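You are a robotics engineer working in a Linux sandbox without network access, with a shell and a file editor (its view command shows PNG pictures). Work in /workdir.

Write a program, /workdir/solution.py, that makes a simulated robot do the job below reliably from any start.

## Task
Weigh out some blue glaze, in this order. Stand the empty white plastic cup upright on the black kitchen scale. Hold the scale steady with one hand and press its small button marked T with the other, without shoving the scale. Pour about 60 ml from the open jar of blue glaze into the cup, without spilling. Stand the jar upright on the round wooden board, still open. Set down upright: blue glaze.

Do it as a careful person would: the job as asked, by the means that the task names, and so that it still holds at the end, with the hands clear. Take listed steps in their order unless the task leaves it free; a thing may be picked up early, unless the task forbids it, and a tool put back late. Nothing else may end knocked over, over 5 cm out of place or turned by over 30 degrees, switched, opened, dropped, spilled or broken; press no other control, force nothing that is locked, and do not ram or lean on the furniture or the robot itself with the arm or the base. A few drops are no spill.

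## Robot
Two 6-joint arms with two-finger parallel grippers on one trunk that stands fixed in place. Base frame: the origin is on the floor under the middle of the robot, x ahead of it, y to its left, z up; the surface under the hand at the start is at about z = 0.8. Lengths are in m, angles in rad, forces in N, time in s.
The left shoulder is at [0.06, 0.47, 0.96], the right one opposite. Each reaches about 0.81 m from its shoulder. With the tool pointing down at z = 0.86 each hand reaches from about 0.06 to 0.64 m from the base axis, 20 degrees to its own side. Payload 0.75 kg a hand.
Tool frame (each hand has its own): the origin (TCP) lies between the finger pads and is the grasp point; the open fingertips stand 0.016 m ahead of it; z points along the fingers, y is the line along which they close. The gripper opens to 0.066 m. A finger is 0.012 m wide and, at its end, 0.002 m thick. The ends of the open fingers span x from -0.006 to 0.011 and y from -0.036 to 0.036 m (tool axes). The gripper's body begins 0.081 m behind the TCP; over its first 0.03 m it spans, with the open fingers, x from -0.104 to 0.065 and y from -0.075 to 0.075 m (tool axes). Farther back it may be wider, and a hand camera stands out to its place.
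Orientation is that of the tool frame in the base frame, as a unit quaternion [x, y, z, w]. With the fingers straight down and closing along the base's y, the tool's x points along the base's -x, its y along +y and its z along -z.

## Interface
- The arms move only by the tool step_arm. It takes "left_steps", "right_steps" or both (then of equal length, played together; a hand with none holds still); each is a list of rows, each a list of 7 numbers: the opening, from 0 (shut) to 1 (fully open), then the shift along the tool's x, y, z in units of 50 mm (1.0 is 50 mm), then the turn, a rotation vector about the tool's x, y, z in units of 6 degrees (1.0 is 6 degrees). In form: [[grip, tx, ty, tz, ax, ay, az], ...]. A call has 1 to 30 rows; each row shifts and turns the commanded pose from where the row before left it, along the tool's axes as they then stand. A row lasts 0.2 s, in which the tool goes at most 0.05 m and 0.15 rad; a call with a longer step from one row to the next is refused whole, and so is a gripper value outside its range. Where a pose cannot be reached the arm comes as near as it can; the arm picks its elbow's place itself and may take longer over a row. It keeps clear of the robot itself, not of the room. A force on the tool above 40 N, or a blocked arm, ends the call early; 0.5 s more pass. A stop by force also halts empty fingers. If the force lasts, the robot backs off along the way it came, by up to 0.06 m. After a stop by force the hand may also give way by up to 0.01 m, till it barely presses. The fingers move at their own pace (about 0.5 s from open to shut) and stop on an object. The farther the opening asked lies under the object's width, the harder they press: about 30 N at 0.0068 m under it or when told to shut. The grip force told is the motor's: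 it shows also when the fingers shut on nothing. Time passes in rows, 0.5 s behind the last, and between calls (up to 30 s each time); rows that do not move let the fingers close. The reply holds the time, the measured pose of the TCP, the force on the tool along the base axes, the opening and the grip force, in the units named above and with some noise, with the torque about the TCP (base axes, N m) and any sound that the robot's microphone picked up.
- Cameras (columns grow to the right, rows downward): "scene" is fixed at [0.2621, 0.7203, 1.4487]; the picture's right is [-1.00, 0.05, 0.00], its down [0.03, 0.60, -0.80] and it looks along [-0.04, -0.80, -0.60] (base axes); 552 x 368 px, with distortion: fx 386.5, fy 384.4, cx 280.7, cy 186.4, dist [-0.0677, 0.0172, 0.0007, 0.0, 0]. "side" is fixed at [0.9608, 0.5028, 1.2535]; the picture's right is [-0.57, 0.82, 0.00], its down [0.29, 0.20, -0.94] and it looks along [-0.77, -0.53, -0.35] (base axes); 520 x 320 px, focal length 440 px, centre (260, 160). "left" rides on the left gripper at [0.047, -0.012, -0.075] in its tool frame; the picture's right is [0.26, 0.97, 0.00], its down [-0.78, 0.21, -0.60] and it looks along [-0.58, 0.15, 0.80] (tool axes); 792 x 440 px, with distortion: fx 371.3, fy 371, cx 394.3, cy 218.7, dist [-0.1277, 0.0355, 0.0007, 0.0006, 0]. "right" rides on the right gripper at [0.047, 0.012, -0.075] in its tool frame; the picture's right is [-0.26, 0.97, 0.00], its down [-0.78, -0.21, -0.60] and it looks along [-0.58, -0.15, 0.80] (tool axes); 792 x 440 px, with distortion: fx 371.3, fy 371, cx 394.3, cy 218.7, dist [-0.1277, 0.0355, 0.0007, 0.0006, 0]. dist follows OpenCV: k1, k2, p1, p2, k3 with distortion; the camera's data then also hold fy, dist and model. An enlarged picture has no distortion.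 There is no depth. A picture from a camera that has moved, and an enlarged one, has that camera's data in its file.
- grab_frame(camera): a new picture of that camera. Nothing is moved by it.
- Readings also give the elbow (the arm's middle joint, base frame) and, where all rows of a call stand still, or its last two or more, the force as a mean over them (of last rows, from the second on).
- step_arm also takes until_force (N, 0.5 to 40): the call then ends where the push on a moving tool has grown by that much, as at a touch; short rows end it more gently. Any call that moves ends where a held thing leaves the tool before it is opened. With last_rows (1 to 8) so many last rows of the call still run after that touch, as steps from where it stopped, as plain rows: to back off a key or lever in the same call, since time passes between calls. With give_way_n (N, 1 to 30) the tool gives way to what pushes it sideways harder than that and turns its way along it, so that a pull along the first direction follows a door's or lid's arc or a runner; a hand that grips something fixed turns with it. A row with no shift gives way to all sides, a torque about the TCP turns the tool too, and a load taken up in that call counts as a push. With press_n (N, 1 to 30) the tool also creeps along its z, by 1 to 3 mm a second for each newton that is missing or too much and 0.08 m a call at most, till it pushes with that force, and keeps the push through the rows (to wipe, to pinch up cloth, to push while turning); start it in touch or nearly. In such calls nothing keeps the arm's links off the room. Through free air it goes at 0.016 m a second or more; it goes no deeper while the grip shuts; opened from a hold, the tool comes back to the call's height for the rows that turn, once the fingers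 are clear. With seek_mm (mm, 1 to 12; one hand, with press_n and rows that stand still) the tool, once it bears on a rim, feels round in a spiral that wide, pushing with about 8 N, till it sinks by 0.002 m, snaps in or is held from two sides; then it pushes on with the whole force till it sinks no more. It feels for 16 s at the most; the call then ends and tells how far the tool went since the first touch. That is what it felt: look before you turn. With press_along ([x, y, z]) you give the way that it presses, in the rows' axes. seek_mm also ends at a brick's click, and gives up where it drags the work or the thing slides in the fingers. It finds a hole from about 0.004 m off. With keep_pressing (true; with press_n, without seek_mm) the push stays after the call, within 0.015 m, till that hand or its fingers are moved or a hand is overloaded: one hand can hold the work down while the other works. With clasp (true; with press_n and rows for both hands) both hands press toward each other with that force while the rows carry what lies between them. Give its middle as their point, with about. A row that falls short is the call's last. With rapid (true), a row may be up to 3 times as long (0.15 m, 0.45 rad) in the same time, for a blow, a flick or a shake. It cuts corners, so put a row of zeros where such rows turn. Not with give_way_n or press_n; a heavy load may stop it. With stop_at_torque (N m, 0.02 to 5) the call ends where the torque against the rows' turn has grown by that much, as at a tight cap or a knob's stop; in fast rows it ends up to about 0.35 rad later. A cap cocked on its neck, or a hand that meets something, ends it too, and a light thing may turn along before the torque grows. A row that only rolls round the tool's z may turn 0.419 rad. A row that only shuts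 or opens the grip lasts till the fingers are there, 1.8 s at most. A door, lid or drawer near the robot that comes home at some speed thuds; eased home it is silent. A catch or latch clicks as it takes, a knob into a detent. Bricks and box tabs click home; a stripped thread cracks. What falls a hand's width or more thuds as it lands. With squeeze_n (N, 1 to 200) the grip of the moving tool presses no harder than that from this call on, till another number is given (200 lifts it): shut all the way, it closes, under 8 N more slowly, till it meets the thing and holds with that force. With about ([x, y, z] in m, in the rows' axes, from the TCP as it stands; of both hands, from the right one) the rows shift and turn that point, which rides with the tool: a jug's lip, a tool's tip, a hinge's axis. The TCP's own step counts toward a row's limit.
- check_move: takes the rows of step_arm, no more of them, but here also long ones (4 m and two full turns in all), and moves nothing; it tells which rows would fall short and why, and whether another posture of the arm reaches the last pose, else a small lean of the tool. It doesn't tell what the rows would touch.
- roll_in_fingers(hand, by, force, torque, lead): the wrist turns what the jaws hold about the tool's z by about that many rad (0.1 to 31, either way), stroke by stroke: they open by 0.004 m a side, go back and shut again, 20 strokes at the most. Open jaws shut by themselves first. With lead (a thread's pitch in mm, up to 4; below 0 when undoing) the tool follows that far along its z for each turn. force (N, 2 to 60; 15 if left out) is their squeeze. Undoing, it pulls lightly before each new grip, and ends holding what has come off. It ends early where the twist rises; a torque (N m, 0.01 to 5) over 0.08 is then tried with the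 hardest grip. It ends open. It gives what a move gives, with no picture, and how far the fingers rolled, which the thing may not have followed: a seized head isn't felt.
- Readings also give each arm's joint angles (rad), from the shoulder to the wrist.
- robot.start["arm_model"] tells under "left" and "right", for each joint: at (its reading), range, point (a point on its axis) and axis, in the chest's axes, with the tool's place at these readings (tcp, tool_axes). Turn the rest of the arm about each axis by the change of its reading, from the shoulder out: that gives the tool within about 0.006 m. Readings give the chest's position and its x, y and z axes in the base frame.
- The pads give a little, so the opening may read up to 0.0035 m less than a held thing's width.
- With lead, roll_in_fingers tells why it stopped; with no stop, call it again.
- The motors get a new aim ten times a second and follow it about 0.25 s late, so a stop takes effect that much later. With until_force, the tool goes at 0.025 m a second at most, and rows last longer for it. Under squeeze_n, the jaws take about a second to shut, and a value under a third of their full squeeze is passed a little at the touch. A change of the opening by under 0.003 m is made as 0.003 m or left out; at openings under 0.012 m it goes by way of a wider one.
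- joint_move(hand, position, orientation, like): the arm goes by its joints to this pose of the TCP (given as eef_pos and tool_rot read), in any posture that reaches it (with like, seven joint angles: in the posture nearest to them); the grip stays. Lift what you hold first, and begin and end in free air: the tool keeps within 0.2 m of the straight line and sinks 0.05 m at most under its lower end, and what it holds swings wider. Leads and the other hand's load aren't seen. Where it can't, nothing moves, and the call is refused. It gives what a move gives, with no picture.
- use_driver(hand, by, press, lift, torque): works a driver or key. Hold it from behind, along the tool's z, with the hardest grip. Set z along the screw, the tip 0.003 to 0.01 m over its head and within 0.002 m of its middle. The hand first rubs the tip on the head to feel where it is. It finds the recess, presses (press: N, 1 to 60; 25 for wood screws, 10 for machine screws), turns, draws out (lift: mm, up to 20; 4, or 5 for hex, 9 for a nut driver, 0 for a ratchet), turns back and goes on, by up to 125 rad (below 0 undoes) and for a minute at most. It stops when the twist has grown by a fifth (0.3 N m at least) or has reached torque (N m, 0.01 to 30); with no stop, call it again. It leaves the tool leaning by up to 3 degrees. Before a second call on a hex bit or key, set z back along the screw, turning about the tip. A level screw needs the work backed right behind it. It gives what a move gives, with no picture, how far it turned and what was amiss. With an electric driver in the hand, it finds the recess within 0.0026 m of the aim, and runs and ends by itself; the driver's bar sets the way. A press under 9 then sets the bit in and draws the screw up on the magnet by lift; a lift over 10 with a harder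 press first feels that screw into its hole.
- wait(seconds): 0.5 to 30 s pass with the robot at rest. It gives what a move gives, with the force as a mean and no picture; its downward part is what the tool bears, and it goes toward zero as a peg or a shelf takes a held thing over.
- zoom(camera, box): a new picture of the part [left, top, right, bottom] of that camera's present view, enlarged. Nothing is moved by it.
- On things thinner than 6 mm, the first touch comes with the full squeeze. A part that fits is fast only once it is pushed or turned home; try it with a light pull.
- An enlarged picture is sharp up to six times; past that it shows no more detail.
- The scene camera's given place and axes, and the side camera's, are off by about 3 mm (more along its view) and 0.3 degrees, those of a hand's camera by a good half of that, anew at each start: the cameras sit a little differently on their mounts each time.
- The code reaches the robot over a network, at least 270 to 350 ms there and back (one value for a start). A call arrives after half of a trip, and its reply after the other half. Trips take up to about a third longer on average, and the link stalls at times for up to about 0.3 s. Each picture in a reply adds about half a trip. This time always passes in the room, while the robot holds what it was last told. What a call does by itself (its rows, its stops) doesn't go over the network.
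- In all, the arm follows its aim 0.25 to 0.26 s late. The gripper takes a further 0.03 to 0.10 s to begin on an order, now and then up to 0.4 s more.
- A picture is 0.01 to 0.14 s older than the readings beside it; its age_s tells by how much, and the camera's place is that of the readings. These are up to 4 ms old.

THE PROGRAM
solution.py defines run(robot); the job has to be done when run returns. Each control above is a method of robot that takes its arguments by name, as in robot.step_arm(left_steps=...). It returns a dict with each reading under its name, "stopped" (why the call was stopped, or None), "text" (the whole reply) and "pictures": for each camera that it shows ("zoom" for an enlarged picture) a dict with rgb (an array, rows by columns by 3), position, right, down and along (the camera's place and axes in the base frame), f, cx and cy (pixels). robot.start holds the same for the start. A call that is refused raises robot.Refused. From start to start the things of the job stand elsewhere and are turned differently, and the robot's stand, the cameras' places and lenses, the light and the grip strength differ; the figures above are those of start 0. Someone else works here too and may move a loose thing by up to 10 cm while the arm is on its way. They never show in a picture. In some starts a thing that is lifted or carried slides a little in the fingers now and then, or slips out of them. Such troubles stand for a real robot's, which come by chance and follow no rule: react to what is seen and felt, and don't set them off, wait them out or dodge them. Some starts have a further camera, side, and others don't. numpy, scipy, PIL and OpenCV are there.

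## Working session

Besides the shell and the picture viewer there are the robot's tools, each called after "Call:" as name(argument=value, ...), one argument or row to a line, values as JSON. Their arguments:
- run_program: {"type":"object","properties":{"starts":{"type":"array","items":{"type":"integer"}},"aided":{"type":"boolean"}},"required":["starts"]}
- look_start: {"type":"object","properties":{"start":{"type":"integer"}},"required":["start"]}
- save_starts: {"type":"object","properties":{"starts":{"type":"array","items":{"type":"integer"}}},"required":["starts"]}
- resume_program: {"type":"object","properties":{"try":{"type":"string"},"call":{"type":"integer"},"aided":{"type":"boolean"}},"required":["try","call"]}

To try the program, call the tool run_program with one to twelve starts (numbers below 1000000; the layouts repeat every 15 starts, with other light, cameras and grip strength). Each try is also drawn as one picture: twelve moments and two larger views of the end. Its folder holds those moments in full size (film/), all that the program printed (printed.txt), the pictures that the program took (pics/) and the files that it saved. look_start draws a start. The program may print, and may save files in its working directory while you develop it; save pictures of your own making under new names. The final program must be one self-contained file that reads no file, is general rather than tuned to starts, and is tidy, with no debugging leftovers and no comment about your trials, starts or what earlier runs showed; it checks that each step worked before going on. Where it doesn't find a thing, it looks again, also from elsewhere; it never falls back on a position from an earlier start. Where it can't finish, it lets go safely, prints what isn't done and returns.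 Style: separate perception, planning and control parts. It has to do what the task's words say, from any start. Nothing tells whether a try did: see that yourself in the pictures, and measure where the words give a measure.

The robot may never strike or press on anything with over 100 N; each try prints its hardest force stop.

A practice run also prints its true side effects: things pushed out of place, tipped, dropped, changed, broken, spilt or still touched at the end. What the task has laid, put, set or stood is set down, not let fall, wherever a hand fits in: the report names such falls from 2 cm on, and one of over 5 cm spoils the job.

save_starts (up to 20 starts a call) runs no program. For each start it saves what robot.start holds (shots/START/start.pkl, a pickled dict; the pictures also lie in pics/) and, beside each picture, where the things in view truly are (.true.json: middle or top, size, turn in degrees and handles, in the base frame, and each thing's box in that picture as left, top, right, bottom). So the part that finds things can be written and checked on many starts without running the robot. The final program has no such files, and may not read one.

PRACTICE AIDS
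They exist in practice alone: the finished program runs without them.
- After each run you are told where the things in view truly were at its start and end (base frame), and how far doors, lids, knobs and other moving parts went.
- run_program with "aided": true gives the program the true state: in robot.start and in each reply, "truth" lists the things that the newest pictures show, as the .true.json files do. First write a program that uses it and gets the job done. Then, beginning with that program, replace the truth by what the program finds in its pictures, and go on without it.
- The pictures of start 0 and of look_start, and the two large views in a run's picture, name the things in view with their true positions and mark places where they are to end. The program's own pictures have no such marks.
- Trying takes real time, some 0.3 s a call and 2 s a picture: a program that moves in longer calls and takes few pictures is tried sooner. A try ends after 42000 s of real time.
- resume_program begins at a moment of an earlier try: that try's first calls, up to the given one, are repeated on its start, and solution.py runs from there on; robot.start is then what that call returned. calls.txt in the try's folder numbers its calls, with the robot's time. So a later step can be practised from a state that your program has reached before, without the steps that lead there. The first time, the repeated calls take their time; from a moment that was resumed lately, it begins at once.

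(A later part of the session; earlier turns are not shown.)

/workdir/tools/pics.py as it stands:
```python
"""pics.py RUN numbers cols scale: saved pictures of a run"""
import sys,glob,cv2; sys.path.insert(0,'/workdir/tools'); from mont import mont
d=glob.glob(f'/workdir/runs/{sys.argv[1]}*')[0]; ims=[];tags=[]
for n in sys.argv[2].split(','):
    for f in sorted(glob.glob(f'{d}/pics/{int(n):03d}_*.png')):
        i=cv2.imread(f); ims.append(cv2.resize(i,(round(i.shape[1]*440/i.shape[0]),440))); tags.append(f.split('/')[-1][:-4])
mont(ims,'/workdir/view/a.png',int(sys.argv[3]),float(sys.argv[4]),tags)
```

Call:
run_program(
  starts=[30015,45016,60017,75018,90019,105020,120021,135022,150023,165024,180025,195026],
)

```text
start 30015: the program ran to its end; ended at 493 s after 278 calls; force stops 0; side effects: none; picture: runs/028_start30015/film.png
truly, at the start (base frame, m): mixing cup middle [0.329, 0.288, 0.838], turned 23.0 degrees; scale pan top [0.366, -0.018, 0.818], turned 91.0 degrees; scale middle [0.384, -0.018, 0.809], turned 91.0 degrees; scale tare button middle [0.469, 0.039, 0.819], slid to -0.0 (shut 0.0, open 0.002); blue glaze jar middle [0.428, -0.179, 0.841], turned -179.0 degrees; wooden bat middle [0.359, -0.376, 0.804], turned -176.0 degrees; large ball of soft clay middle [0.6, 0.06, 0.834]
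truly, at the end (base frame, m): mixing cup middle [0.365, -0.014, 0.856], turned -43.0 degrees; scale pan top [0.366, -0.018, 0.818], turned 91.0 degrees; scale middle [0.384, -0.018, 0.809], turned 91.0 degrees; scale tare button middle [0.469, 0.039, 0.819], slid to -0.0 (shut 0.0, open 0.002); blue glaze jar middle [0.359, -0.376, 0.849], turned -153.0 degrees; wooden bat middle [0.359, -0.376, 0.804], turned -176.0 degrees; blue glaze jar lid middle [0.35, -0.56, 0.807], turned -90.0 degrees; rolling pin middle [0.535, -0.34, 0.828], turned -90.0 degrees; cordless drill middle [0.608, 0.399, 0.893], turned 10.0 degrees; water bowl middle [0.37, 0.68, 0.831], turned -90.0 degrees; drill trigger middle [0.637, 0.404, 0.915], slid to -0.0 (shut 0.0, open 0.008); drill clutch ring middle [0.663, 0.408, 0.958], turned to 320.4 degrees (shut 0.0, open 320.0); wheel speed dial middle [0.52, 0.622, 0.854], turned to 0.0 degrees (shut 0.0, open 240.0)
truly, parts that move: scale tare button slides from 0 (shut) to 2 (open) mm: -0 at the start, -0 to 1.6 on the way, -0 at the end; drill trigger slides from 0 (shut) to 8 (open) mm: -0 at the start, -0 to -0 on the way, -0 at the end; drill clutch ring turns from 0 (shut) to 320 (open) degrees: 320.4 at the start, 320.4 to 320.4 on the way, 320.4 at the end; drill chuck with its bit turns from 0 (shut) to 90 (open) degrees: 0 at the start, 0 to 0 on the way, 0 at the end; wheel speed dial turns from 0 (shut) to 240 (open) degrees: 0 at the start, 0 to 0 on the way, 0 at the end; drill direction selector slides from -4 (shut) to 4 (open) mm: 4 at the start, 4 to 4 on the way, 4 at the end
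Setback: the cup is no longer on the scale.
Done: the scale shows 61 g of glaze.

start 45016: the program ran to its end; ended at 436 s after 228 calls; force stops 0; side effects: none; picture: runs/028_start45016/film.png
truly, at the start (base frame, m): mixing cup middle [0.306, 0.221, 0.838], turned -114.0 degrees; scale pan top [0.333, -0.006, 0.818], turned 87.0 degrees; scale middle [0.351, -0.007, 0.809], turned 87.0 degrees; scale tare button middle [0.44, 0.043, 0.819], slid to -0.0 (shut 0.0, open 0.002); blue glaze jar middle [0.408, -0.151, 0.841], turned 179.0 degrees; wooden bat middle [0.375, -0.326, 0.804], turned 89.0 degrees; wooden rib middle [0.58, 0.222, 0.803], turned -20.0 degrees; large ball of soft clay middle [0.6, 0.06, 0.834]; drill direction selector middle [0.618, 0.404, 0.932], slid to 0.004 (shut -0.004, open 0.004); small ball of soft clay middle [0.61, -0.055, 0.831]; rolling pin middle [0.535, -0.34, 0.828], turned -90.0 degrees; cordless drill middle [0.608, 0.399, 0.893], turned 10.0 degrees; clay board middle [0.605, 0.0, 0.806], turned -88.0 degrees; drill clutch ring middle [0.663, 0.408, 0.958], turned to 320.4 degrees (shut 0.0, open 320.0)
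truly, at the end (base frame, m): mixing cup middle [0.331, -0.01, 0.856], turned -163.0 degrees; scale pan top [0.333, -0.006, 0.818], turned 87.0 degrees; scale middle [0.351, -0.007, 0.809], turned 87.0 degrees; scale tare button middle [0.44, 0.043, 0.819], slid to -0.0 (shut 0.0, open 0.002); blue glaze jar middle [0.373, -0.332, 0.849], turned 151.0 degrees; wooden bat middle [0.375, -0.326, 0.804], turned 89.0 degrees; blue glaze jar lid middle [0.35, -0.56, 0.807], turned -90.0 degrees; rolling pin middle [0.535, -0.34, 0.828], turned -90.0 degrees; cordless drill middle [0.608, 0.399, 0.893], turned 10.0 degrees; water bowl middle [0.37, 0.68, 0.831], turned -90.0 degrees
truly, parts that move: scale tare button slides from 0 (shut) to 2 (open) mm: -0 at the start, -0 to 1 on the way, -0 at the end; drill direction selector slides from -4 (shut) to 4 (open) mm: 4 at the start, 4 to 4 on the way, 4 at the end; drill clutch ring turns from 0 (shut) to 320 (open) degrees: 320.4 at the start, 320.4 to 320.4 on the way, 320.4 at the end; drill trigger slides from 0 (shut) to 8 (open) mm: -0 at the start, -0 to -0 on the way, -0 at the end; wheel speed dial turns from 0 (shut) to 240 (open) degrees: 0 at the start, 0 to 0 on the way, 0 at the end
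Setback: the right arm fell short (stopped in row 11 (right hand): the held thing left the tool; the commanded pose is now the measured one).
Done: the scale shows 59 g of glaze.

start 60017: the program ran to its end; ended at 384 s after 205 calls; force stops 0; side effects: none; picture: runs/028_start60017/film.png
truly, at the start (base frame, m): mixing cup middle [0.297, 0.18, 0.838], turned -114.0 degrees; scale pan top [0.391, -0.032, 0.818], turned -91.0 degrees; scale middle [0.373, -0.032, 0.809], turned -91.0 degrees; scale tare button middle [0.286, -0.085, 0.819], slid to -0.0 (shut 0.0, open 0.002); blue glaze jar middle [0.304, -0.183, 0.841], turned 85.0 degrees; wooden bat middle [0.375, -0.36, 0.804], turned -90.0 degrees; large ball of soft clay middle [0.6, 0.06, 0.834]; rolling pin middle [0.535, -0.34, 0.828], turned -90.0 degrees; small ball of soft clay middle [0.61, -0.055, 0.831]; clay board middle [0.605, 0.0, 0.806], turned -88.0 degrees; wooden rib middle [0.58, 0.222, 0.803], turned -20.0 degrees
truly, at the end (base frame, m): mixing cup middle [0.39, -0.032, 0.856], turned -176.0 degrees; scale pan top [0.391, -0.032, 0.818], turned -91.0 degrees; scale middle [0.373, -0.032, 0.809], turned -91.0 degrees; scale tare button middle [0.286, -0.085, 0.819], slid to -0.0 (shut 0.0, open 0.002); blue glaze jar middle [0.377, -0.36, 0.849], turned 34.0 degrees; wooden bat middle [0.375, -0.36, 0.804], turned -90.0 degrees; blue glaze jar lid middle [0.35, -0.56, 0.807], turned -90.0 degrees; rolling pin middle [0.535, -0.34, 0.828], turned -90.0 degrees; cordless drill middle [0.608, 0.399, 0.893], turned 10.0 degrees; water bowl middle [0.37, 0.68, 0.831], turned -90.0 degrees; drill trigger middle [0.637, 0.404, 0.915], slid to -0.0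 (shut 0.0, open 0.008); wheel speed dial middle [0.52, 0.622, 0.854], turned to 0.0 degrees (shut 0.0, open 240.0); drill clutch ring middle [0.663, 0.408, 0.958], turned to 320.4 degrees (shut 0.0, open 320.0)
truly, parts that move: scale tare button slides from 0 (shut) to 2 (open) mm: -0 at the start, -0 to 1.5 on the way, -0 at the end; drill trigger slides from 0 (shut) to 8 (open) mm: -0 at the start, -0 to -0 on the way, -0 at the end; drill clutch ring turns from 0 (shut) to 320 (open) degrees: 320.4 at the start, 320.4 to 320.4 on the way, 320.4 at the end; drill chuck with its bit turns from 0 (shut) to 90 (open) degrees: 0 at the start, 0 to 0 on the way, 0 at the end; wheel speed dial turns from 0 (shut) to 240 (open) degrees: 0 at the start, 0 to 0 on the way, 0 at the end; drill direction selector slides from -4 (shut) to 4 (open) mm: 4 at the start, 4 to 4 on the way, 4 at the end
Done: the scale shows 59 g of glaze.

start 75018: the program ran to its end; ended at 375 s after 206 calls; force stops 0; side effects: none; picture: runs/028_start75018/film.png
truly, at the start (base frame, m): mixing cup middle [0.367, 0.182, 0.838], turned 111.0 degrees; scale pan top [0.34, 0.002, 0.818], turned -74.0 degrees; scale middle [0.323, -0.003, 0.809], turned -74.0 degrees; scale tare button middle [0.255, -0.08, 0.819], slid to -0.0 (shut 0.0, open 0.002); blue glaze jar middle [0.374, -0.186, 0.841], turned -94.0 degrees; wooden bat middle [0.325, -0.36, 0.804], turned -90.0 degrees; large ball of soft clay middle [0.55, 0.06, 0.834]; small ball of soft clay middle [0.56, -0.055, 0.831]; wooden rib middle [0.53, 0.222, 0.803], turned -20.0 degrees; clay board middle [0.555, 0.0, 0.806], turned -88.0 degrees; rolling pin middle [0.485, -0.34, 0.828], turned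 -90.0 degrees
truly, at the end (base frame, m): mixing cup middle [0.341, 0.003, 0.856], turned 70.0 degrees; scale pan top [0.34, 0.002, 0.818], turned -74.0 degrees; scale middle [0.323, -0.003, 0.809], turned -74.0 degrees; scale tare button middle [0.255, -0.08, 0.819], slid to -0.0 (shut 0.0, open 0.002); blue glaze jar middle [0.326, -0.358, 0.849], turned -43.0 degrees; wooden bat middle [0.325, -0.36, 0.804], turned -90.0 degrees; blue glaze jar lid middle [0.3, -0.56, 0.807], turned -90.0 degrees; rolling pin middle [0.485, -0.34, 0.828], turned -90.0 degrees; cordless drill middle [0.558, 0.399, 0.893], turned 10.0 degrees; drill trigger middle [0.587, 0.404, 0.915], slid to -0.0 (shut 0.0, open 0.008); drill clutch ring middle [0.613, 0.408, 0.958], turned to 320.4 degrees (shut 0.0, open 320.0); wheel speed dial middle [0.47, 0.622, 0.854], turned to 0.0 degrees (shut 0.0, open 240.0); water bowl middle [0.32, 0.68, 0.831], turned -90.0 degrees; wooden rib middle [0.53, 0.222, 0.803], turned -20.0 degrees; drill chuck with its bit middle [0.65, 0.415, 0.958], turned to 0.0 degrees (shut 0.0, open 90.0); cut-out clay disc middle [0.58, -0.33, 0.809], turned -90.0 degrees
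truly, parts that move: scale tare button slides from 0 (shut) to 2 (open) mm: -0 at the start, -0 to 2 on the way, -0 at the end; drill trigger slides from 0 (shut) to 8 (open) mm: -0 at the start, -0 to -0 on the way, -0 at the end; drill clutch ring turns from 0 (shut) to 320 (open) degrees: 320.4 at the start, 320.4 to 320.4 on the way, 320.4 at the end; drill chuck with its bit turns from 0 (shut) to 90 (open) degrees: 0 at the start, 0 to 0 on the way, 0 at the end; wheel speed dial turns from 0 (shut) to 240 (open) degrees: 0 at the start, 0 to 0 on the way, 0 at the end; drill direction selector slides from -4 (shut) to 4 (open) mm: 4 at the start, 4 to 4 on the way, 4 at the end
Done: the scale shows 60 g of glaze.

start 90019: the program ran to its end; ended at 1053 s after 679 calls; force stops 0; side effects: spilled 76 ml or g; something was spilt; picture: runs/028_start90019/film.png
truly, at the start (base frame, m): mixing cup middle [0.301, 0.17, 0.838], turned 102.0 degrees; scale pan top [0.323, -0.028, 0.818], turned 90.0 degrees; scale middle [0.341, -0.028, 0.809], turned 90.0 degrees; scale tare button middle [0.427, 0.028, 0.819], slid to -0.0 (shut 0.0, open 0.002); blue glaze jar middle [0.257, -0.173, 0.841], turned -6.0 degrees; wooden bat middle [0.325, -0.36, 0.804], turned -90.0 degrees; large ball of soft clay middle [0.55, 0.06, 0.834]; rolling pin middle [0.485, -0.34, 0.828], turned -90.0 degrees; wooden rib middle [0.53, 0.222, 0.803], turned -20.0 degrees; small ball of soft clay middle [0.56, -0.055, 0.831]; clay board middle [0.555, 0.0, 0.806], turned -88.0 degrees; cut-out clay disc middle [0.58, -0.33, 0.809], turned -90.0 degrees; cut-out clay disc middle [0.6, -0.31, 0.809], turned -90.0 degrees; scrap dish middle [0.6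, -0.33, 0.818], turned -90.0 degrees
truly, at the end (base frame, m): mixing cup middle [0.358, 0.001, 0.856], turned 41.0 degrees; scale pan top [0.323, -0.028, 0.818], turned 91.0 degrees; scale middle [0.341, -0.028, 0.809], turned 91.0 degrees; scale tare button middle [0.427, 0.028, 0.819], slid to -0.0 (shut 0.0, open 0.002); blue glaze jar middle [0.314, -0.158, 0.841], turned -17.0 degrees; wooden bat middle [0.325, -0.36, 0.804], turned -90.0 degrees; blue glaze jar lid middle [0.3, -0.56, 0.807], turned -90.0 degrees; rolling pin middle [0.485, -0.34, 0.828], turned -90.0 degrees; cordless drill middle [0.558, 0.399, 0.893], turned 10.0 degrees; drill trigger middle [0.587, 0.404, 0.915], slid to -0.0 (shut 0.0, open 0.008); drill clutch ring middle [0.613, 0.408, 0.958], turned to 320.4 degrees (shut 0.0, open 320.0); wheel speed dial middle [0.47, 0.622, 0.854], turned to 0.0 degrees (shut 0.0, open 240.0); water bowl middle [0.32, 0.68, 0.831], turned -90.0 degrees; wooden rib middle [0.53, 0.222, 0.803], turned -20.0 degrees; drill chuck with its bit middle [0.65, 0.415, 0.958], turned to 0.0 degrees (shut 0.0, open 90.0); cut-out clay disc middle [0.58, -0.33, 0.809], turned -90.0 degrees
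truly, parts that move: scale tare button slides from 0 (shut) to 2 (open) mm: -0 at the start, -0 to 1.1 on the way, -0 at the end; drill trigger slides from 0 (shut) to 8 (open) mm: -0 at the start, -0 to -0 on the way, -0 at the end; drill clutch ring turns from 0 (shut) to 320 (open) degrees: 320.4 at the start, 320.4 to 320.4 on the way, 320.4 at the end; drill chuck with its bit turns from 0 (shut) to 90 (open) degrees: 0 at the start, 0 to 0 on the way, 0 at the end; wheel speed dial turns from 0 (shut) to 240 (open) degrees: 0 at the start, 0 to 0 on the way, 0 at the end
Setback: the scale's display cannot be read.
Setback: the scale's display cannot be read.
Setback: the scale's display cannot be read.
Setback: the cup is no longer on the scale.
Setback: found no safe way to pour.
Setback: found no safe way to pour.
Setback: found no safe way to pour.
Setback: found no safe way to pour.
Not done (found no safe way to pour): pour the glaze; stand the jar on the board; check that all stands in place with the hands clear.

start 105020: the program ran to its end; ended at 383 s after 196 calls; force stops 0; side effects: none; picture: runs/028_start105020/film.png
truly, at the start (base frame, m): mixing cup middle [0.288, 0.227, 0.838], turned 9.0 degrees; scale pan top [0.33, 0.018, 0.818], turned 66.0 degrees; scale middle [0.346, 0.011, 0.809], turned 66.0 degrees; scale tare button middle [0.447, 0.027, 0.819], slid to -0.0 (shut 0.0, open 0.002); blue glaze jar middle [0.438, -0.181, 0.841], turned 72.0 degrees; wooden bat middle [0.359, -0.38, 0.804], turned -83.0 degrees; rolling pin middle [0.535, -0.34, 0.828], turned -90.0 degrees; wooden rib middle [0.58, 0.222, 0.803], turned -20.0 degrees; large ball of soft clay middle [0.6, 0.06, 0.834]; small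 ball of soft clay middle [0.61, -0.055, 0.831]; drill direction selector middle [0.618, 0.404, 0.932], slid to 0.004 (shut -0.004, open 0.004); cordless drill middle [0.608, 0.399, 0.893], turned 10.0 degrees; clay board middle [0.605, 0.0, 0.806], turned -88.0 degrees; drill trigger middle [0.637, 0.404, 0.915], slid to -0.0 (shut 0.0, open 0.008); cut-out clay disc middle [0.63, -0.33, 0.809], turned -90.0 degrees; drill clutch ring middle [0.663, 0.408, 0.958], turned to 320.4 degrees (shut 0.0, open 320.0)
truly, at the end (base frame, m): mixing cup middle [0.328, 0.017, 0.856], turned 31.0 degrees; scale pan top [0.33, 0.018, 0.818], turned 66.0 degrees; scale middle [0.346, 0.011, 0.809], turned 66.0 degrees; scale tare button middle [0.447, 0.027, 0.819], slid to -0.0 (shut 0.0, open 0.002); blue glaze jar middle [0.358, -0.38, 0.849], turned 24.0 degrees; wooden bat middle [0.359, -0.38, 0.804], turned -83.0 degrees; blue glaze jar lid middle [0.35, -0.56, 0.807], turned -90.0 degrees; rolling pin middle [0.535, -0.34, 0.828], turned -90.0 degrees; cordless drill middle [0.608, 0.399, 0.893], turned 10.0 degrees; water bowl middle [0.37, 0.68, 0.831], turned -90.0 degrees; drill trigger middle [0.637, 0.404, 0.915], slid to -0.0 (shut 0.0, open 0.008); wheel speed dial middle [0.52, 0.622, 0.854], turned to 0.0 degrees (shut 0.0, open 240.0); drill clutch ring middle [0.663, 0.408, 0.958], turned to 320.4 degrees (shut 0.0, open 320.0)
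truly, parts that move: scale tare button slides from 0 (shut) to 2 (open) mm: -0 at the start, -0 to 2 on the way, -0 at the end; drill direction selector slides from -4 (shut) to 4 (open) mm: 4 at the start, 4 to 4 on the way, 4 at the end; drill trigger slides from 0 (shut) to 8 (open) mm: -0 at the start, -0 to -0 on the way, -0 at the end; drill clutch ring turns from 0 (shut) to 320 (open) degrees: 320.4 at the start, 320.4 to 320.4 on the way, 320.4 at the end; drill chuck with its bit turns from 0 (shut) to 90 (open) degrees: 0 at the start, 0 to 0 on the way, 0 at the end; wheel speed dial turns from 0 (shut) to 240 (open) degrees: 0 at the start, 0 to 0 on the way, 0 at the end
Done: the scale shows 61 g of glaze.

start 120021: the program ran to its end; ended at 372 s after 204 calls; force stops 0; side effects: none; picture: runs/028_start120021/film.png
truly, at the start (base frame, m): mixing cup middle [0.325, 0.232, 0.838], turned -90.0 degrees; scale pan top [0.352, 0.015, 0.818], turned -91.0 degrees; scale middle [0.334, 0.015, 0.809], turned -91.0 degrees; scale tare button middle [0.247, -0.039, 0.819], slid to -0.0 (shut 0.0, open 0.002); blue glaze jar middle [0.253, -0.143, 0.841], turned 33.0 degrees; wooden bat middle [0.326, -0.389, 0.804], turned 2.0 degrees; large ball of soft clay middle [0.55, 0.06, 0.834]; small ball of soft clay middle [0.56, -0.055, 0.831]; rolling pin middle [0.485, -0.34, 0.828], turned -90.0 degrees; clay board middle [0.555, 0.0, 0.806], turned -88.0 degrees; wooden rib middle [0.53, 0.222, 0.803], turned -20.0 degrees
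truly, at the end (base frame, m): mixing cup middle [0.353, 0.016, 0.856], turned -133.0 degrees; scale pan top [0.352, 0.015, 0.818], turned -91.0 degrees; scale middle [0.334, 0.015, 0.809], turned -91.0 degrees; scale tare button middle [0.247, -0.039, 0.819], slid to -0.0 (shut 0.0, open 0.002); blue glaze jar middle [0.326, -0.384, 0.849], turned 91.0 degrees; wooden bat middle [0.326, -0.389, 0.804], turned 2.0 degrees; blue glaze jar lid middle [0.3, -0.56, 0.807], turned -90.0 degrees; rolling pin middle [0.485, -0.34, 0.828], turned -90.0 degrees; cordless drill middle [0.558, 0.399, 0.893], turned 10.0 degrees; drill trigger middle [0.587, 0.404, 0.915], slid to -0.0 (shut 0.0, open 0.008); drill clutch ring middle [0.613, 0.408, 0.958], turned to 320.4 degrees (shut 0.0, open 320.0); wheel speed dial middle [0.47, 0.622, 0.854], turned to 0.0 degrees (shut 0.0, open 240.0); water bowl middle [0.32, 0.68, 0.831], turned -90.0 degrees; wooden rib middle [0.53, 0.222, 0.803], turned -20.0 degrees; drill chuck with its bit middle [0.65, 0.415, 0.958], turned to 0.0 degrees (shut 0.0, open 90.0); cut-out clay disc middle [0.58, -0.33, 0.809], turned -90.0 degrees
truly, parts that move: scale tare button slides from 0 (shut) to 2 (open) mm: -0 at the start, -0 to 0.9 on the way, -0 at the end; drill trigger slides from 0 (shut) to 8 (open) mm: -0 at the start, -0 to -0 on the way, -0 at the end; drill clutch ring turns from 0 (shut) to 320 (open) degrees: 320.4 at the start, 320.4 to 320.4 on the way, 320.4 at the end; drill chuck with its bit turns from 0 (shut) to 90 (open) degrees: 0 at the start, 0 to 0 on the way, 0 at the end; wheel speed dial turns from 0 (shut) to 240 (open) degrees: 0 at the start, 0 to 0 on the way, 0 at the end; drill direction selector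 slides from -4 (shut) to 4 (open) mm: 4 at the start, 4 to 4 on the way, 4 at the end
Done: the scale shows 59 g of glaze.

start 135022: the program ran to its end; ended at 368 s after 199 calls; force stops 0; side effects: none; picture: runs/028_start135022/film.png
truly, at the start (base frame, m): mixing cup middle [0.279, 0.168, 0.838], turned -167.0 degrees; scale pan top [0.333, 0.004, 0.818], turned -98.0 degrees; scale middle [0.315, 0.006, 0.809], turned -98.0 degrees; scale tare button middle [0.223, -0.037, 0.819], slid to -0.0 (shut 0.0, open 0.002); blue glaze jar middle [0.389, -0.171, 0.841], turned -25.0 degrees; wooden bat middle [0.323, -0.376, 0.804], turned 90.0 degrees; large ball of soft clay middle [0.55, 0.06, 0.834]; rolling pin middle [0.485, -0.34, 0.828], turned -90.0 degrees; clay board middle [0.555, 0.0, 0.806], turned -88.0 degrees; small ball of soft clay middle [0.56, -0.055, 0.831]; wooden rib middle [0.53, 0.222, 0.803], turned -20.0 degrees
truly, at the end (base frame, m): mixing cup middle [0.337, 0.001, 0.856], turned 155.0 degrees; scale pan top [0.333, 0.004, 0.818], turned -98.0 degrees; scale middle [0.315, 0.006, 0.809], turned -98.0 degrees; scale tare button middle [0.223, -0.037, 0.819], slid to -0.0 (shut 0.0, open 0.002); blue glaze jar middle [0.328, -0.382, 0.849], turned -75.0 degrees; wooden bat middle [0.323, -0.376, 0.804], turned 90.0 degrees; blue glaze jar lid middle [0.3, -0.56, 0.807], turned -90.0 degrees; rolling pin middle [0.485, -0.34, 0.828], turned -90.0 degrees; cordless drill middle [0.558, 0.399, 0.893], turned 10.0 degrees; wooden rib middle [0.53, 0.222, 0.803], turned -20.0 degrees; cut-out clay disc middle [0.58, -0.33, 0.809], turned -90.0 degrees; bisque test tile middle [0.47, -0.62, 0.804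], turned -90.0 degrees
truly, parts that move: scale tare button slides from 0 (shut) to 2 (open) mm: -0 at the start, -0 to 1.4 on the way, -0 at the end; drill direction selector slides from -4 (shut) to 4 (open) mm: 4 at the start, 4 to 4 on the way, 4 at the end; drill trigger slides from 0 (shut) to 8 (open) mm: -0 at the start, -0 to -0 on the way, -0 at the end; drill clutch ring turns from 0 (shut) to 320 (open) degrees: 320.4 at the start, 320.4 to 320.4 on the way, 320.4 at the end; drill chuck with its bit turns from 0 (shut) to 90 (open) degrees: 0 at the start, 0 to 0 on the way, 0 at the end
Done: the scale shows 59 g of glaze.

start 150023: the program ran to its end; ended at 346 s after 200 calls; force stops 0; side effects: none; picture: runs/028_start150023/film.png
truly, at the start (base frame, m): mixing cup middle [0.326, 0.206, 0.838], turned -89.0 degrees; scale pan top [0.287, -0.025, 0.818], turned 177.0 degrees; scale middle [0.288, -0.007, 0.809], turned 177.0 degrees; scale tare button middle [0.237, 0.081, 0.819], slid to -0.0 (shut 0.0, open 0.002); blue glaze jar middle [0.388, -0.212, 0.841], turned -30.0 degrees; wooden bat middle [0.325, -0.41, 0.804], turned -90.0 degrees; wooden rib middle [0.53, 0.173, 0.803], turned -20.0 degrees; large ball of soft clay middle [0.55, 0.01, 0.834]; drill direction selector middle [0.568, 0.355, 0.932], slid to 0.004 (shut -0.004, open 0.004); small ball of soft clay middle [0.56, -0.105, 0.831]; cordless drill middle [0.558, 0.349, 0.893], turned 10.0 degrees; clay board middle [0.555, -0.05, 0.806], turned -88.0 degrees; drill trigger middle [0.587, 0.354, 0.915], slid to -0.0 (shut 0.0, open 0.008); drill clutch ring middle [0.613, 0.359, 0.958], turned to 320.4 degrees (shut 0.0, open 320.0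); rolling pin middle [0.485, -0.39, 0.828], turned -90.0 degrees
truly, at the end (base frame, m): mixing cup middle [0.287, -0.03, 0.856], turned -78.0 degrees; scale pan top [0.287, -0.025, 0.818], turned 177.0 degrees; scale middle [0.288, -0.007, 0.809], turned 177.0 degrees; scale tare button middle [0.237, 0.081, 0.819], slid to -0.0 (shut 0.0, open 0.002); blue glaze jar middle [0.321, -0.412, 0.849], turned -91.0 degrees; wooden bat middle [0.325, -0.41, 0.804], turned -90.0 degrees; rolling pin middle [0.485, -0.39, 0.828], turned -90.0 degrees; blue glaze jar lid middle [0.3, -0.61, 0.807], turned -90.0 degrees; cordless drill middle [0.558, 0.349, 0.893], turned 10.0 degrees; water bowl middle [0.32, 0.63, 0.831], turned -90.0 degrees; drill trigger middle [0.587, 0.354, 0.915], slid to -0.0 (shut 0.0, open 0.008); drill clutch ring middle [0.613, 0.359, 0.958], turned to 320.4 degrees (shut 0.0, open 320.0); drill chuck with its bit middle [0.65, 0.365, 0.958], turned to 0.0 degrees (shut 0.0, open 90.0); cut-out clay disc middle [0.58, -0.38, 0.809], turned -90.0 degrees; scrap dish middle [0.6, -0.38, 0.818], turned -90.0 degrees; wooden rib middle [0.53, 0.173, 0.803], turned -20.0 degrees
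truly, parts that move: scale tare button slides from 0 (shut) to 2 (open) mm: -0 at the start, -0 to 1.4 on the way, -0 at the end; drill direction selector slides from -4 (shut) to 4 (open) mm: 4 at the start, 4 to 4 on the way, 4 at the end; drill trigger slides from 0 (shut) to 8 (open) mm: -0 at the start, -0 to -0 on the way, -0 at the end; drill clutch ring turns from 0 (shut) to 320 (open) degrees: 320.4 at the start, 320.4 to 320.4 on the way, 320.4 at the end; drill chuck with its bit turns from 0 (shut) to 90 (open) degrees: 0 at the start, 0 to 0 on the way, 0 at the end
Done: the scale shows 60 g of glaze.

start 165024: the program ran to its end; ended at 364 s after 203 calls; force stops 0; side effects: none; picture: runs/028_start165024/film.png
truly, at the start (base frame, m): mixing cup middle [0.305, 0.233, 0.838], turned -141.0 degrees; scale pan top [0.358, 0.05, 0.818], turned -90.0 degrees; scale middle [0.34, 0.05, 0.809], turned -90.0 degrees; scale tare button middle [0.254, -0.005, 0.819], slid to -0.0 (shut 0.0, open 0.002); blue glaze jar middle [0.241, -0.123, 0.841], turned 116.0 degrees; wooden bat middle [0.325, -0.31, 0.804], turned -90.0 degrees; rolling pin middle [0.485, -0.29, 0.828], turned -90.0 degrees; large ball of soft clay middle [0.55, 0.11, 0.834]; small ball of soft clay middle [0.56, -0.005, 0.831]; wooden rib middle [0.53, 0.272, 0.803], turned -20.0 degrees; clay board middle [0.555, 0.05, 0.806], turned -88.0 degrees; cordless drill middle [0.558, 0.449, 0.893], turned 10.0 degrees; cut-out clay disc middle [0.58, -0.28, 0.809], turned -90.0 degrees; drill clutch ring middle [0.613, 0.458, 0.958], turned to 320.4 degrees (shut 0.0, open 320.0)
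truly, at the end (base frame, m): mixing cup middle [0.358, 0.051, 0.856], turned -128.0 degrees; scale pan top [0.358, 0.05, 0.818], turned -90.0 degrees; scale middle [0.34, 0.05, 0.809], turned -90.0 degrees; scale tare button middle [0.254, -0.005, 0.819], slid to -0.0 (shut 0.0, open 0.002); blue glaze jar middle [0.325, -0.308, 0.849], turned 46.0 degrees; wooden bat middle [0.325, -0.31, 0.804], turned -90.0 degrees; blue glaze jar lid middle [0.3, -0.51, 0.807], turned -90.0 degrees; rolling pin middle [0.485, -0.29, 0.828], turned -90.0 degrees; cordless drill middle [0.558, 0.449, 0.893], turned 10.0 degrees; wooden rib middle [0.53, 0.272, 0.803], turned -20.0 degrees; bisque test tile middle [0.47, -0.57, 0.804], turned -90.0 degrees; cut-out clay disc middle [0.58, -0.28, 0.809], turned -90.0 degrees; stirring stick middle [0.25, -0.71, 0.802], turned -92.0 degrees
truly, parts that move: scale tare button slides from 0 (shut) to 2 (open) mm: -0 at the start, -0 to 2 on the way, -0 at the end; drill clutch ring turns from 0 (shut) to 320 (open) degrees: 320.4 at the start, 320.4 to 320.4 on the way, 320.4 at the end; drill trigger slides from 0 (shut) to 8 (open) mm: -0 at the start, -0 to -0 on the way, -0 at the end; drill direction selector slides from -4 (shut) to 4 (open) mm: 4 at the start, 4 to 4 on the way, 4 at the end; drill chuck with its bit turns from 0 (shut) to 90 (open) degrees: 0 at the start, 0 to 0 on the way, 0 at the end
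Done: the scale shows 59 g of glaze.

start 180025: the program ran to its end; ended at 386 s after 210 calls; force stops 0; side effects: none; picture: runs/028_start180025/film.png
truly, at the start (base frame, m): mixing cup middle [0.342, 0.152, 0.838], turned 54.0 degrees; scale pan top [0.332, -0.063, 0.818], turned -170.0 degrees; scale middle [0.329, -0.045, 0.809], turned -170.0 degrees; scale tare button middle [0.259, 0.03, 0.819], slid to -0.0 (shut 0.0, open 0.002); blue glaze jar middle [0.294, -0.239, 0.841], turned 85.0 degrees; wooden bat middle [0.336, -0.421, 0.804], turned 179.0 degrees; rolling pin middle [0.535, -0.39, 0.828], turned -90.0 degrees; small ball of soft clay middle [0.61, -0.105, 0.831]; large ball of soft clay middle [0.6, 0.01, 0.834]; cut-out clay disc middle [0.63, -0.38, 0.809], turned -90.0 degrees; wooden rib middle [0.58, 0.173, 0.803], turned -20.0 degrees; cut-out clay disc middle [0.65, -0.36, 0.809], turned -90.0 degrees; clay board middle [0.605, -0.05, 0.806], turned -88.0 degrees; scrap dish middle [0.65, -0.38, 0.818], turned -90.0 degrees; cut-out clay disc middle [0.65, -0.4, 0.809], turned -90.0 degrees; cut-out clay disc middle [0.67, -0.38, 0.809], turned -90.0 degrees
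truly, at the end (base frame, m): mixing cup middle [0.337, -0.064, 0.856], turned -5.0 degrees; scale pan top [0.332, -0.063, 0.818], turned -170.0 degrees; scale middle [0.329, -0.045, 0.809], turned -170.0 degrees; scale tare button middle [0.259, 0.03, 0.819], slid to -0.0 (shut 0.0, open 0.002); blue glaze jar middle [0.336, -0.418, 0.849], turned 73.0 degrees; wooden bat middle [0.336, -0.421, 0.804], turned 179.0 degrees; blue glaze jar lid middle [0.35, -0.61, 0.807], turned -90.0 degrees; rolling pin middle [0.535, -0.39, 0.828], turned -90.0 degrees; water bowl middle [0.37, 0.63, 0.831], turned -90.0 degrees; wheel speed dial middle [0.52, 0.572, 0.854], turned to 0.0 degrees (shut 0.0, open 240.0); cordless drill middle [0.608, 0.349, 0.893], turned 10.0 degrees; drill trigger middle [0.637, 0.354, 0.915], slid to -0.0 (shut 0.0, open 0.008); drill clutch ring middle [0.663, 0.359, 0.958], turned to 320.4 degrees (shut 0.0, open 320.0)
truly, parts that move: scale tare button slides from 0 (shut) to 2 (open) mm: -0 at the start, -0 to 1.2 on the way, -0 at the end; drill trigger slides from 0 (shut) to 8 (open) mm: -0 at the start, -0 to -0 on the way, -0 at the end; drill clutch ring turns from 0 (shut) to 320 (open) degrees: 320.4 at the start, 320.4 to 320.4 on the way, 320.4 at the end; wheel speed dial turns from 0 (shut) to 240 (open) degrees: 0 at the start, 0 to 0 on the way, 0 at the end; drill chuck with its bit turns from 0 (shut) to 90 (open) degrees: 0 at the start, 0 to 0 on the way, 0 at the end; drill direction selector slides from -4 (shut) to 4 (open) mm: 4 at the start, 4 to 4 on the way, 4 at the end
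Done: the scale shows 61 g of glaze.

start 195026: the program ran to its end; ended at 349 s after 198 calls; force stops 0; side effects: none; picture: runs/028_start195026/film.png
truly, at the start (base frame, m): mixing cup middle [0.362, 0.224, 0.838], turned -32.0 degrees; scale pan top [0.376, -0.005, 0.818], turned -84.0 degrees; scale middle [0.358, -0.007, 0.809], turned -84.0 degrees; scale tare button middle [0.279, -0.071, 0.819], slid to -0.0 (shut 0.0, open 0.002); blue glaze jar middle [0.437, -0.178, 0.841], turned -52.0 degrees; wooden bat middle [0.367, -0.385, 0.804], turned 86.0 degrees; large ball of soft clay middle [0.6, 0.06, 0.834]; clay board middle [0.605, 0.0, 0.806], turned -88.0 degrees; small ball of soft clay middle [0.61, -0.055, 0.831]; rolling pin middle [0.535, -0.34, 0.828], turned -90.0 degrees; wooden rib middle [0.58, 0.222, 0.803], turned -20.0 degrees
truly, at the end (base frame, m): mixing cup middle [0.379, -0.003, 0.856], turned -6.0 degrees; scale pan top [0.376, -0.005, 0.818], turned -84.0 degrees; scale middle [0.358, -0.007, 0.809], turned -84.0 degrees; scale tare button middle [0.279, -0.071, 0.819], slid to -0.0 (shut 0.0, open 0.002); blue glaze jar middle [0.368, -0.384, 0.849], turned -110.0 degrees; wooden bat middle [0.367, -0.385, 0.804], turned 86.0 degrees; blue glaze jar lid middle [0.35, -0.56, 0.807], turned -90.0 degrees; rolling pin middle [0.535, -0.34, 0.828], turned -90.0 degrees; cordless drill middle [0.608, 0.399, 0.893], turned 10.0 degrees; water bowl middle [0.37, 0.68, 0.831], turned -90.0 degrees; drill trigger middle [0.637, 0.404, 0.915], slid to -0.0 (shut 0.0, open 0.008)
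truly, parts that move: scale tare button slides from 0 (shut) to 2 (open) mm: -0 at the start, -0 to 1.7 on the way, -0 at the end; drill trigger slides from 0 (shut) to 8 (open) mm: -0 at the start, -0 to -0 on the way, -0 at the end; drill direction selector slides from -4 (shut) to 4 (open) mm: 4 at the start, 4 to 4 on the way, 4 at the end
Done: the scale shows 60 g of glaze.
```

View /workdir/runs/028_start90019/film.png

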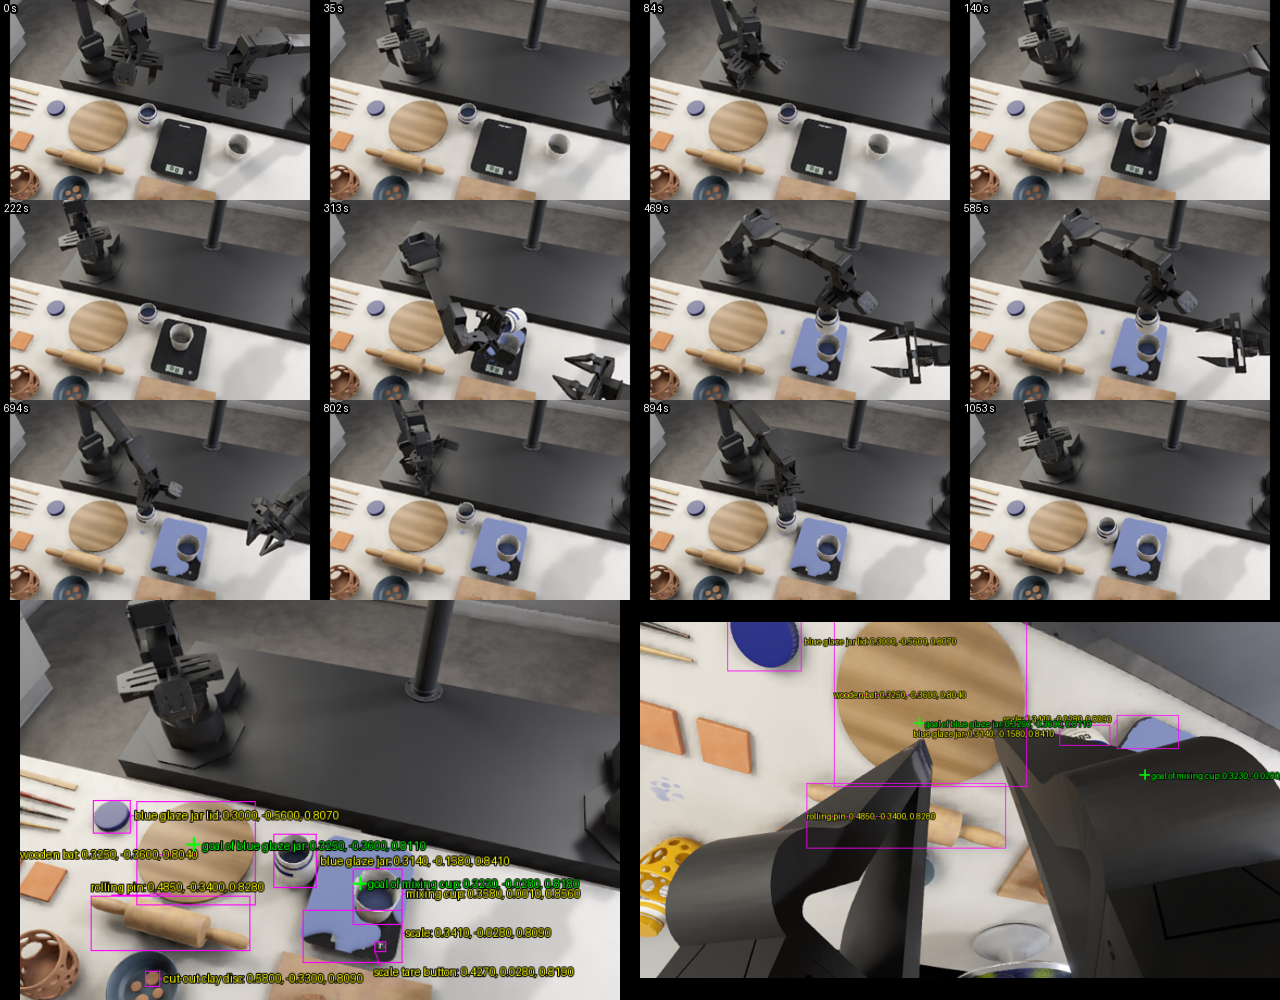

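```bash
cd /workdir/runs/028_start90019; sed -n 105,260p calls.txt | awk '{printf "%s %s %s;",$1,$2,substr($4,1,4)}'; echo; ls pics | grep png | sed 's/.png//' | sed -n 40,175p | tr '\n' ' '
```

```text
105 215.7 zoom;106 216.5 zoom;107 217.2 zoom;108 222.3 step;109 222.7 zoom;110 225.6 step;111 229.2 step;112 229.6 grab;113 232.2 step;114 232.6 grab;115 235.2 step;116 235.6 grab;117 239.2 step;118 240.8 step;119 242.8 step;120 243.2 zoom;121 243.9 zoom;122 244.7 zoom;123 251.4 step;124 252.9 step;125 253.3 zoom;126 254.0 grab;127 261.2 step;128 261.6 grab;129 263.3 zoom;130 264.0 grab;131 265.7 grab;132 266.4 zoom;133 267.1 zoom;134 270.8 step;135 271.2 grab;136 272.6 grab;137 273.5 zoom;138 274.2 zoom;139 274.9 grab;140 276.4 grab;141 277.2 zoom;142 277.9 zoom;143 278.6 grab;144 281.1 step;145 281.5 zoom;146 282.2 grab;147 284.9 step;148 285.2 zoom;149 286.0 grab;150 288.3 step;151 288.7 zoom;152 289.4 grab;153 291.8 step;154 292.1 zoom;155 292.9 grab;156 295.1 step;157 295.5 zoom;158 296.3 grab;159 298.7 step;160 299.1 zoom;161 299.8 grab;162 302.5 step;163 302.8 zoom;164 303.5 grab;165 306.1 step;166 307.9 wait;167 308.2 zoom;168 309.0 grab;169 311.4 step;170 313.3 wait;171 313.6 zoom;172 314.3 grab;173 316.8 step;174 318.7 wait;175 319.1 zoom;176 319.8 grab;177 322.2 step;178 324.1 wait;179 324.5 zoom;180 325.2 grab;181 327.5 step;182 329.4 wait;183 329.7 zoom;184 330.4 grab;185 332.9 step;186 334.7 wait;187 335.1 zoom;188 335.8 grab;189 338.1 step;190 339.9 wait;191 340.3 zoom;192 341.1 grab;193 343.1 step;194 345.0 wait;195 345.4 zoom;196 346.0 grab;197 348.0 step;198 349.9 wait;199 350.2 zoom;200 350.9 grab;201 352.9 step;202 354.7 wait;203 355.1 zoom;204 355.8 zoom;205 359.1 step;206 359.5 zoom;207 360.2 zoom;208 367.5 step;209 374.2 step;210 374.6 zoom;211 375.3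 zoom;212 378.7 step;213 379.1 zoom;214 379.8 zoom;215 383.7 step;216 388.4 step;217 393.1 step;218 397.3 step;219 401.3 step;220 401.7 zoom;221 402.4 zoom;222 403.0 grab;223 403.6 zoom;224 404.3 zoom;225 405.0 grab;226 405.6 grab;227 407.5 zoom;228 408.1 zoom;229 408.6 zoom;230 409.2 zoom;231 409.9 zoom;232 410.5 zoom;233 411.1 grab;234 412.9 zoom;235 413.6 zoom;236 414.2 zoom;237 414.8 zoom;238 415.5 zoom;239 416.1 zoom;240 420.7 step;241 421.1 grab;242 423.1 zoom;243 423.8 zoom;244 424.4 zoom;245 425.1 zoom;246 425.8 zoom;247 426.5 zoom;248 431.6 step;249 436.6 step;250 436.9 grab;251 439.0 zoom;252 439.7 zoom;253 440.4 zoom;254 441.1 zoom;255 441.8 zoom;256 442.5 zoom;257 443.2 grab;258 447.8 zoom;259 448.4 zoom;260 448.9 zoom;
090_zoom 091_zoom 093_zoom 094_zoom 098_right 102_left 104_right 107_left 116_left 130_zoom 131_zoom 132_zoom 135_zoom 138_right 140_right 143_right 147_zoom 148_zoom 149_zoom 153_zoom 154_left 156_left 157_zoom 158_left 159_right 161_zoom 162_zoom 164_left 165_right 166_zoom 167_zoom 168_left 169_right 170_zoom 171_zoom 172_left 175_zoom 176_left 178_zoom 179_left 181_zoom 182_left 184_zoom 185_left 187_zoom 188_left 191_zoom 192_left 194_zoom 195_left 198_zoom 199_left 203_zoom 204_left 207_zoom 208_left 211_zoom 212_left 215_zoom 216_left 220_zoom 221_left 224_zoom 225_left 228_zoom 229_left 233_zoom 234_left 237_zoom 238_zoom 240_zoom 241_zoom 245_zoom 246_zoom 248_zoom 249_zoom 256_zoom 257_zoom 258_right 259_zoom 260_zoom 261_right 262_scene 263_zoom 264_zoom 265_zoom 266_zoom 267_zoom 268_zoom 269_side 270_zoom 271_zoom 272_zoom 273_zoom 274_zoom 275_zoom 277_left 278_zoom 279_zoom 280_zoom 281_zoom 282_zoom 283_zoom 287_left 288_zoom 289_zoom 290_zoom 291_zoom 292_zoom 293_zoom 294_scene 295_zoom 296_zoom 297_zoom 298_zoom 299_zoom 300_zoom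 301_side 302_zoom 303_zoom 304_zoom 305_zoom 306_zoom 307_zoom 309_left 310_zoom 312_zoom 313_zoom 314_zoom 315_zoom 317_left 318_zoom 319_zoom 320_zoom 321_zoom 322_zoom 
```

```bash
cd /workdir; python3 tools/pics.py 028_start90019 148,149,154,156,157,158,161,162,164,166,167,168,170,171,172,176,188,195,199,208 5 0.48
```

```text
(no output)
```

View /workdir/view/a.png

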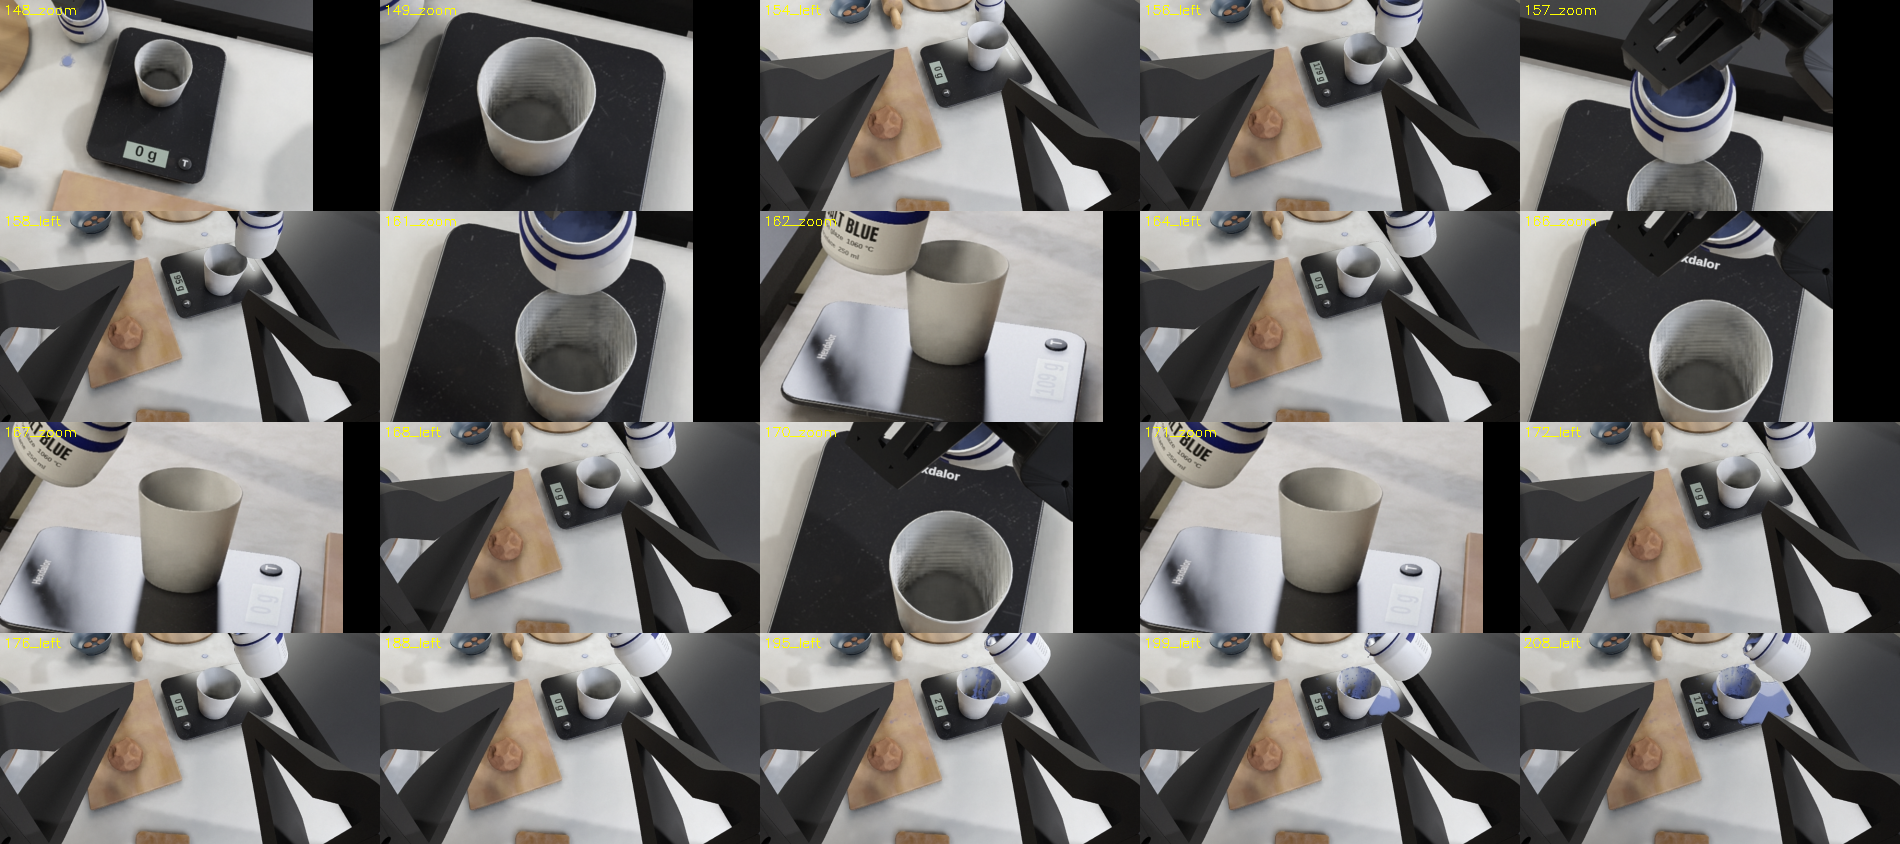

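```bash
cd /workdir; python3 tools/pics.py 028_start90019 135,138,140,143,147,148,154,156,157 3 0.8
```

```text
(no output)
```

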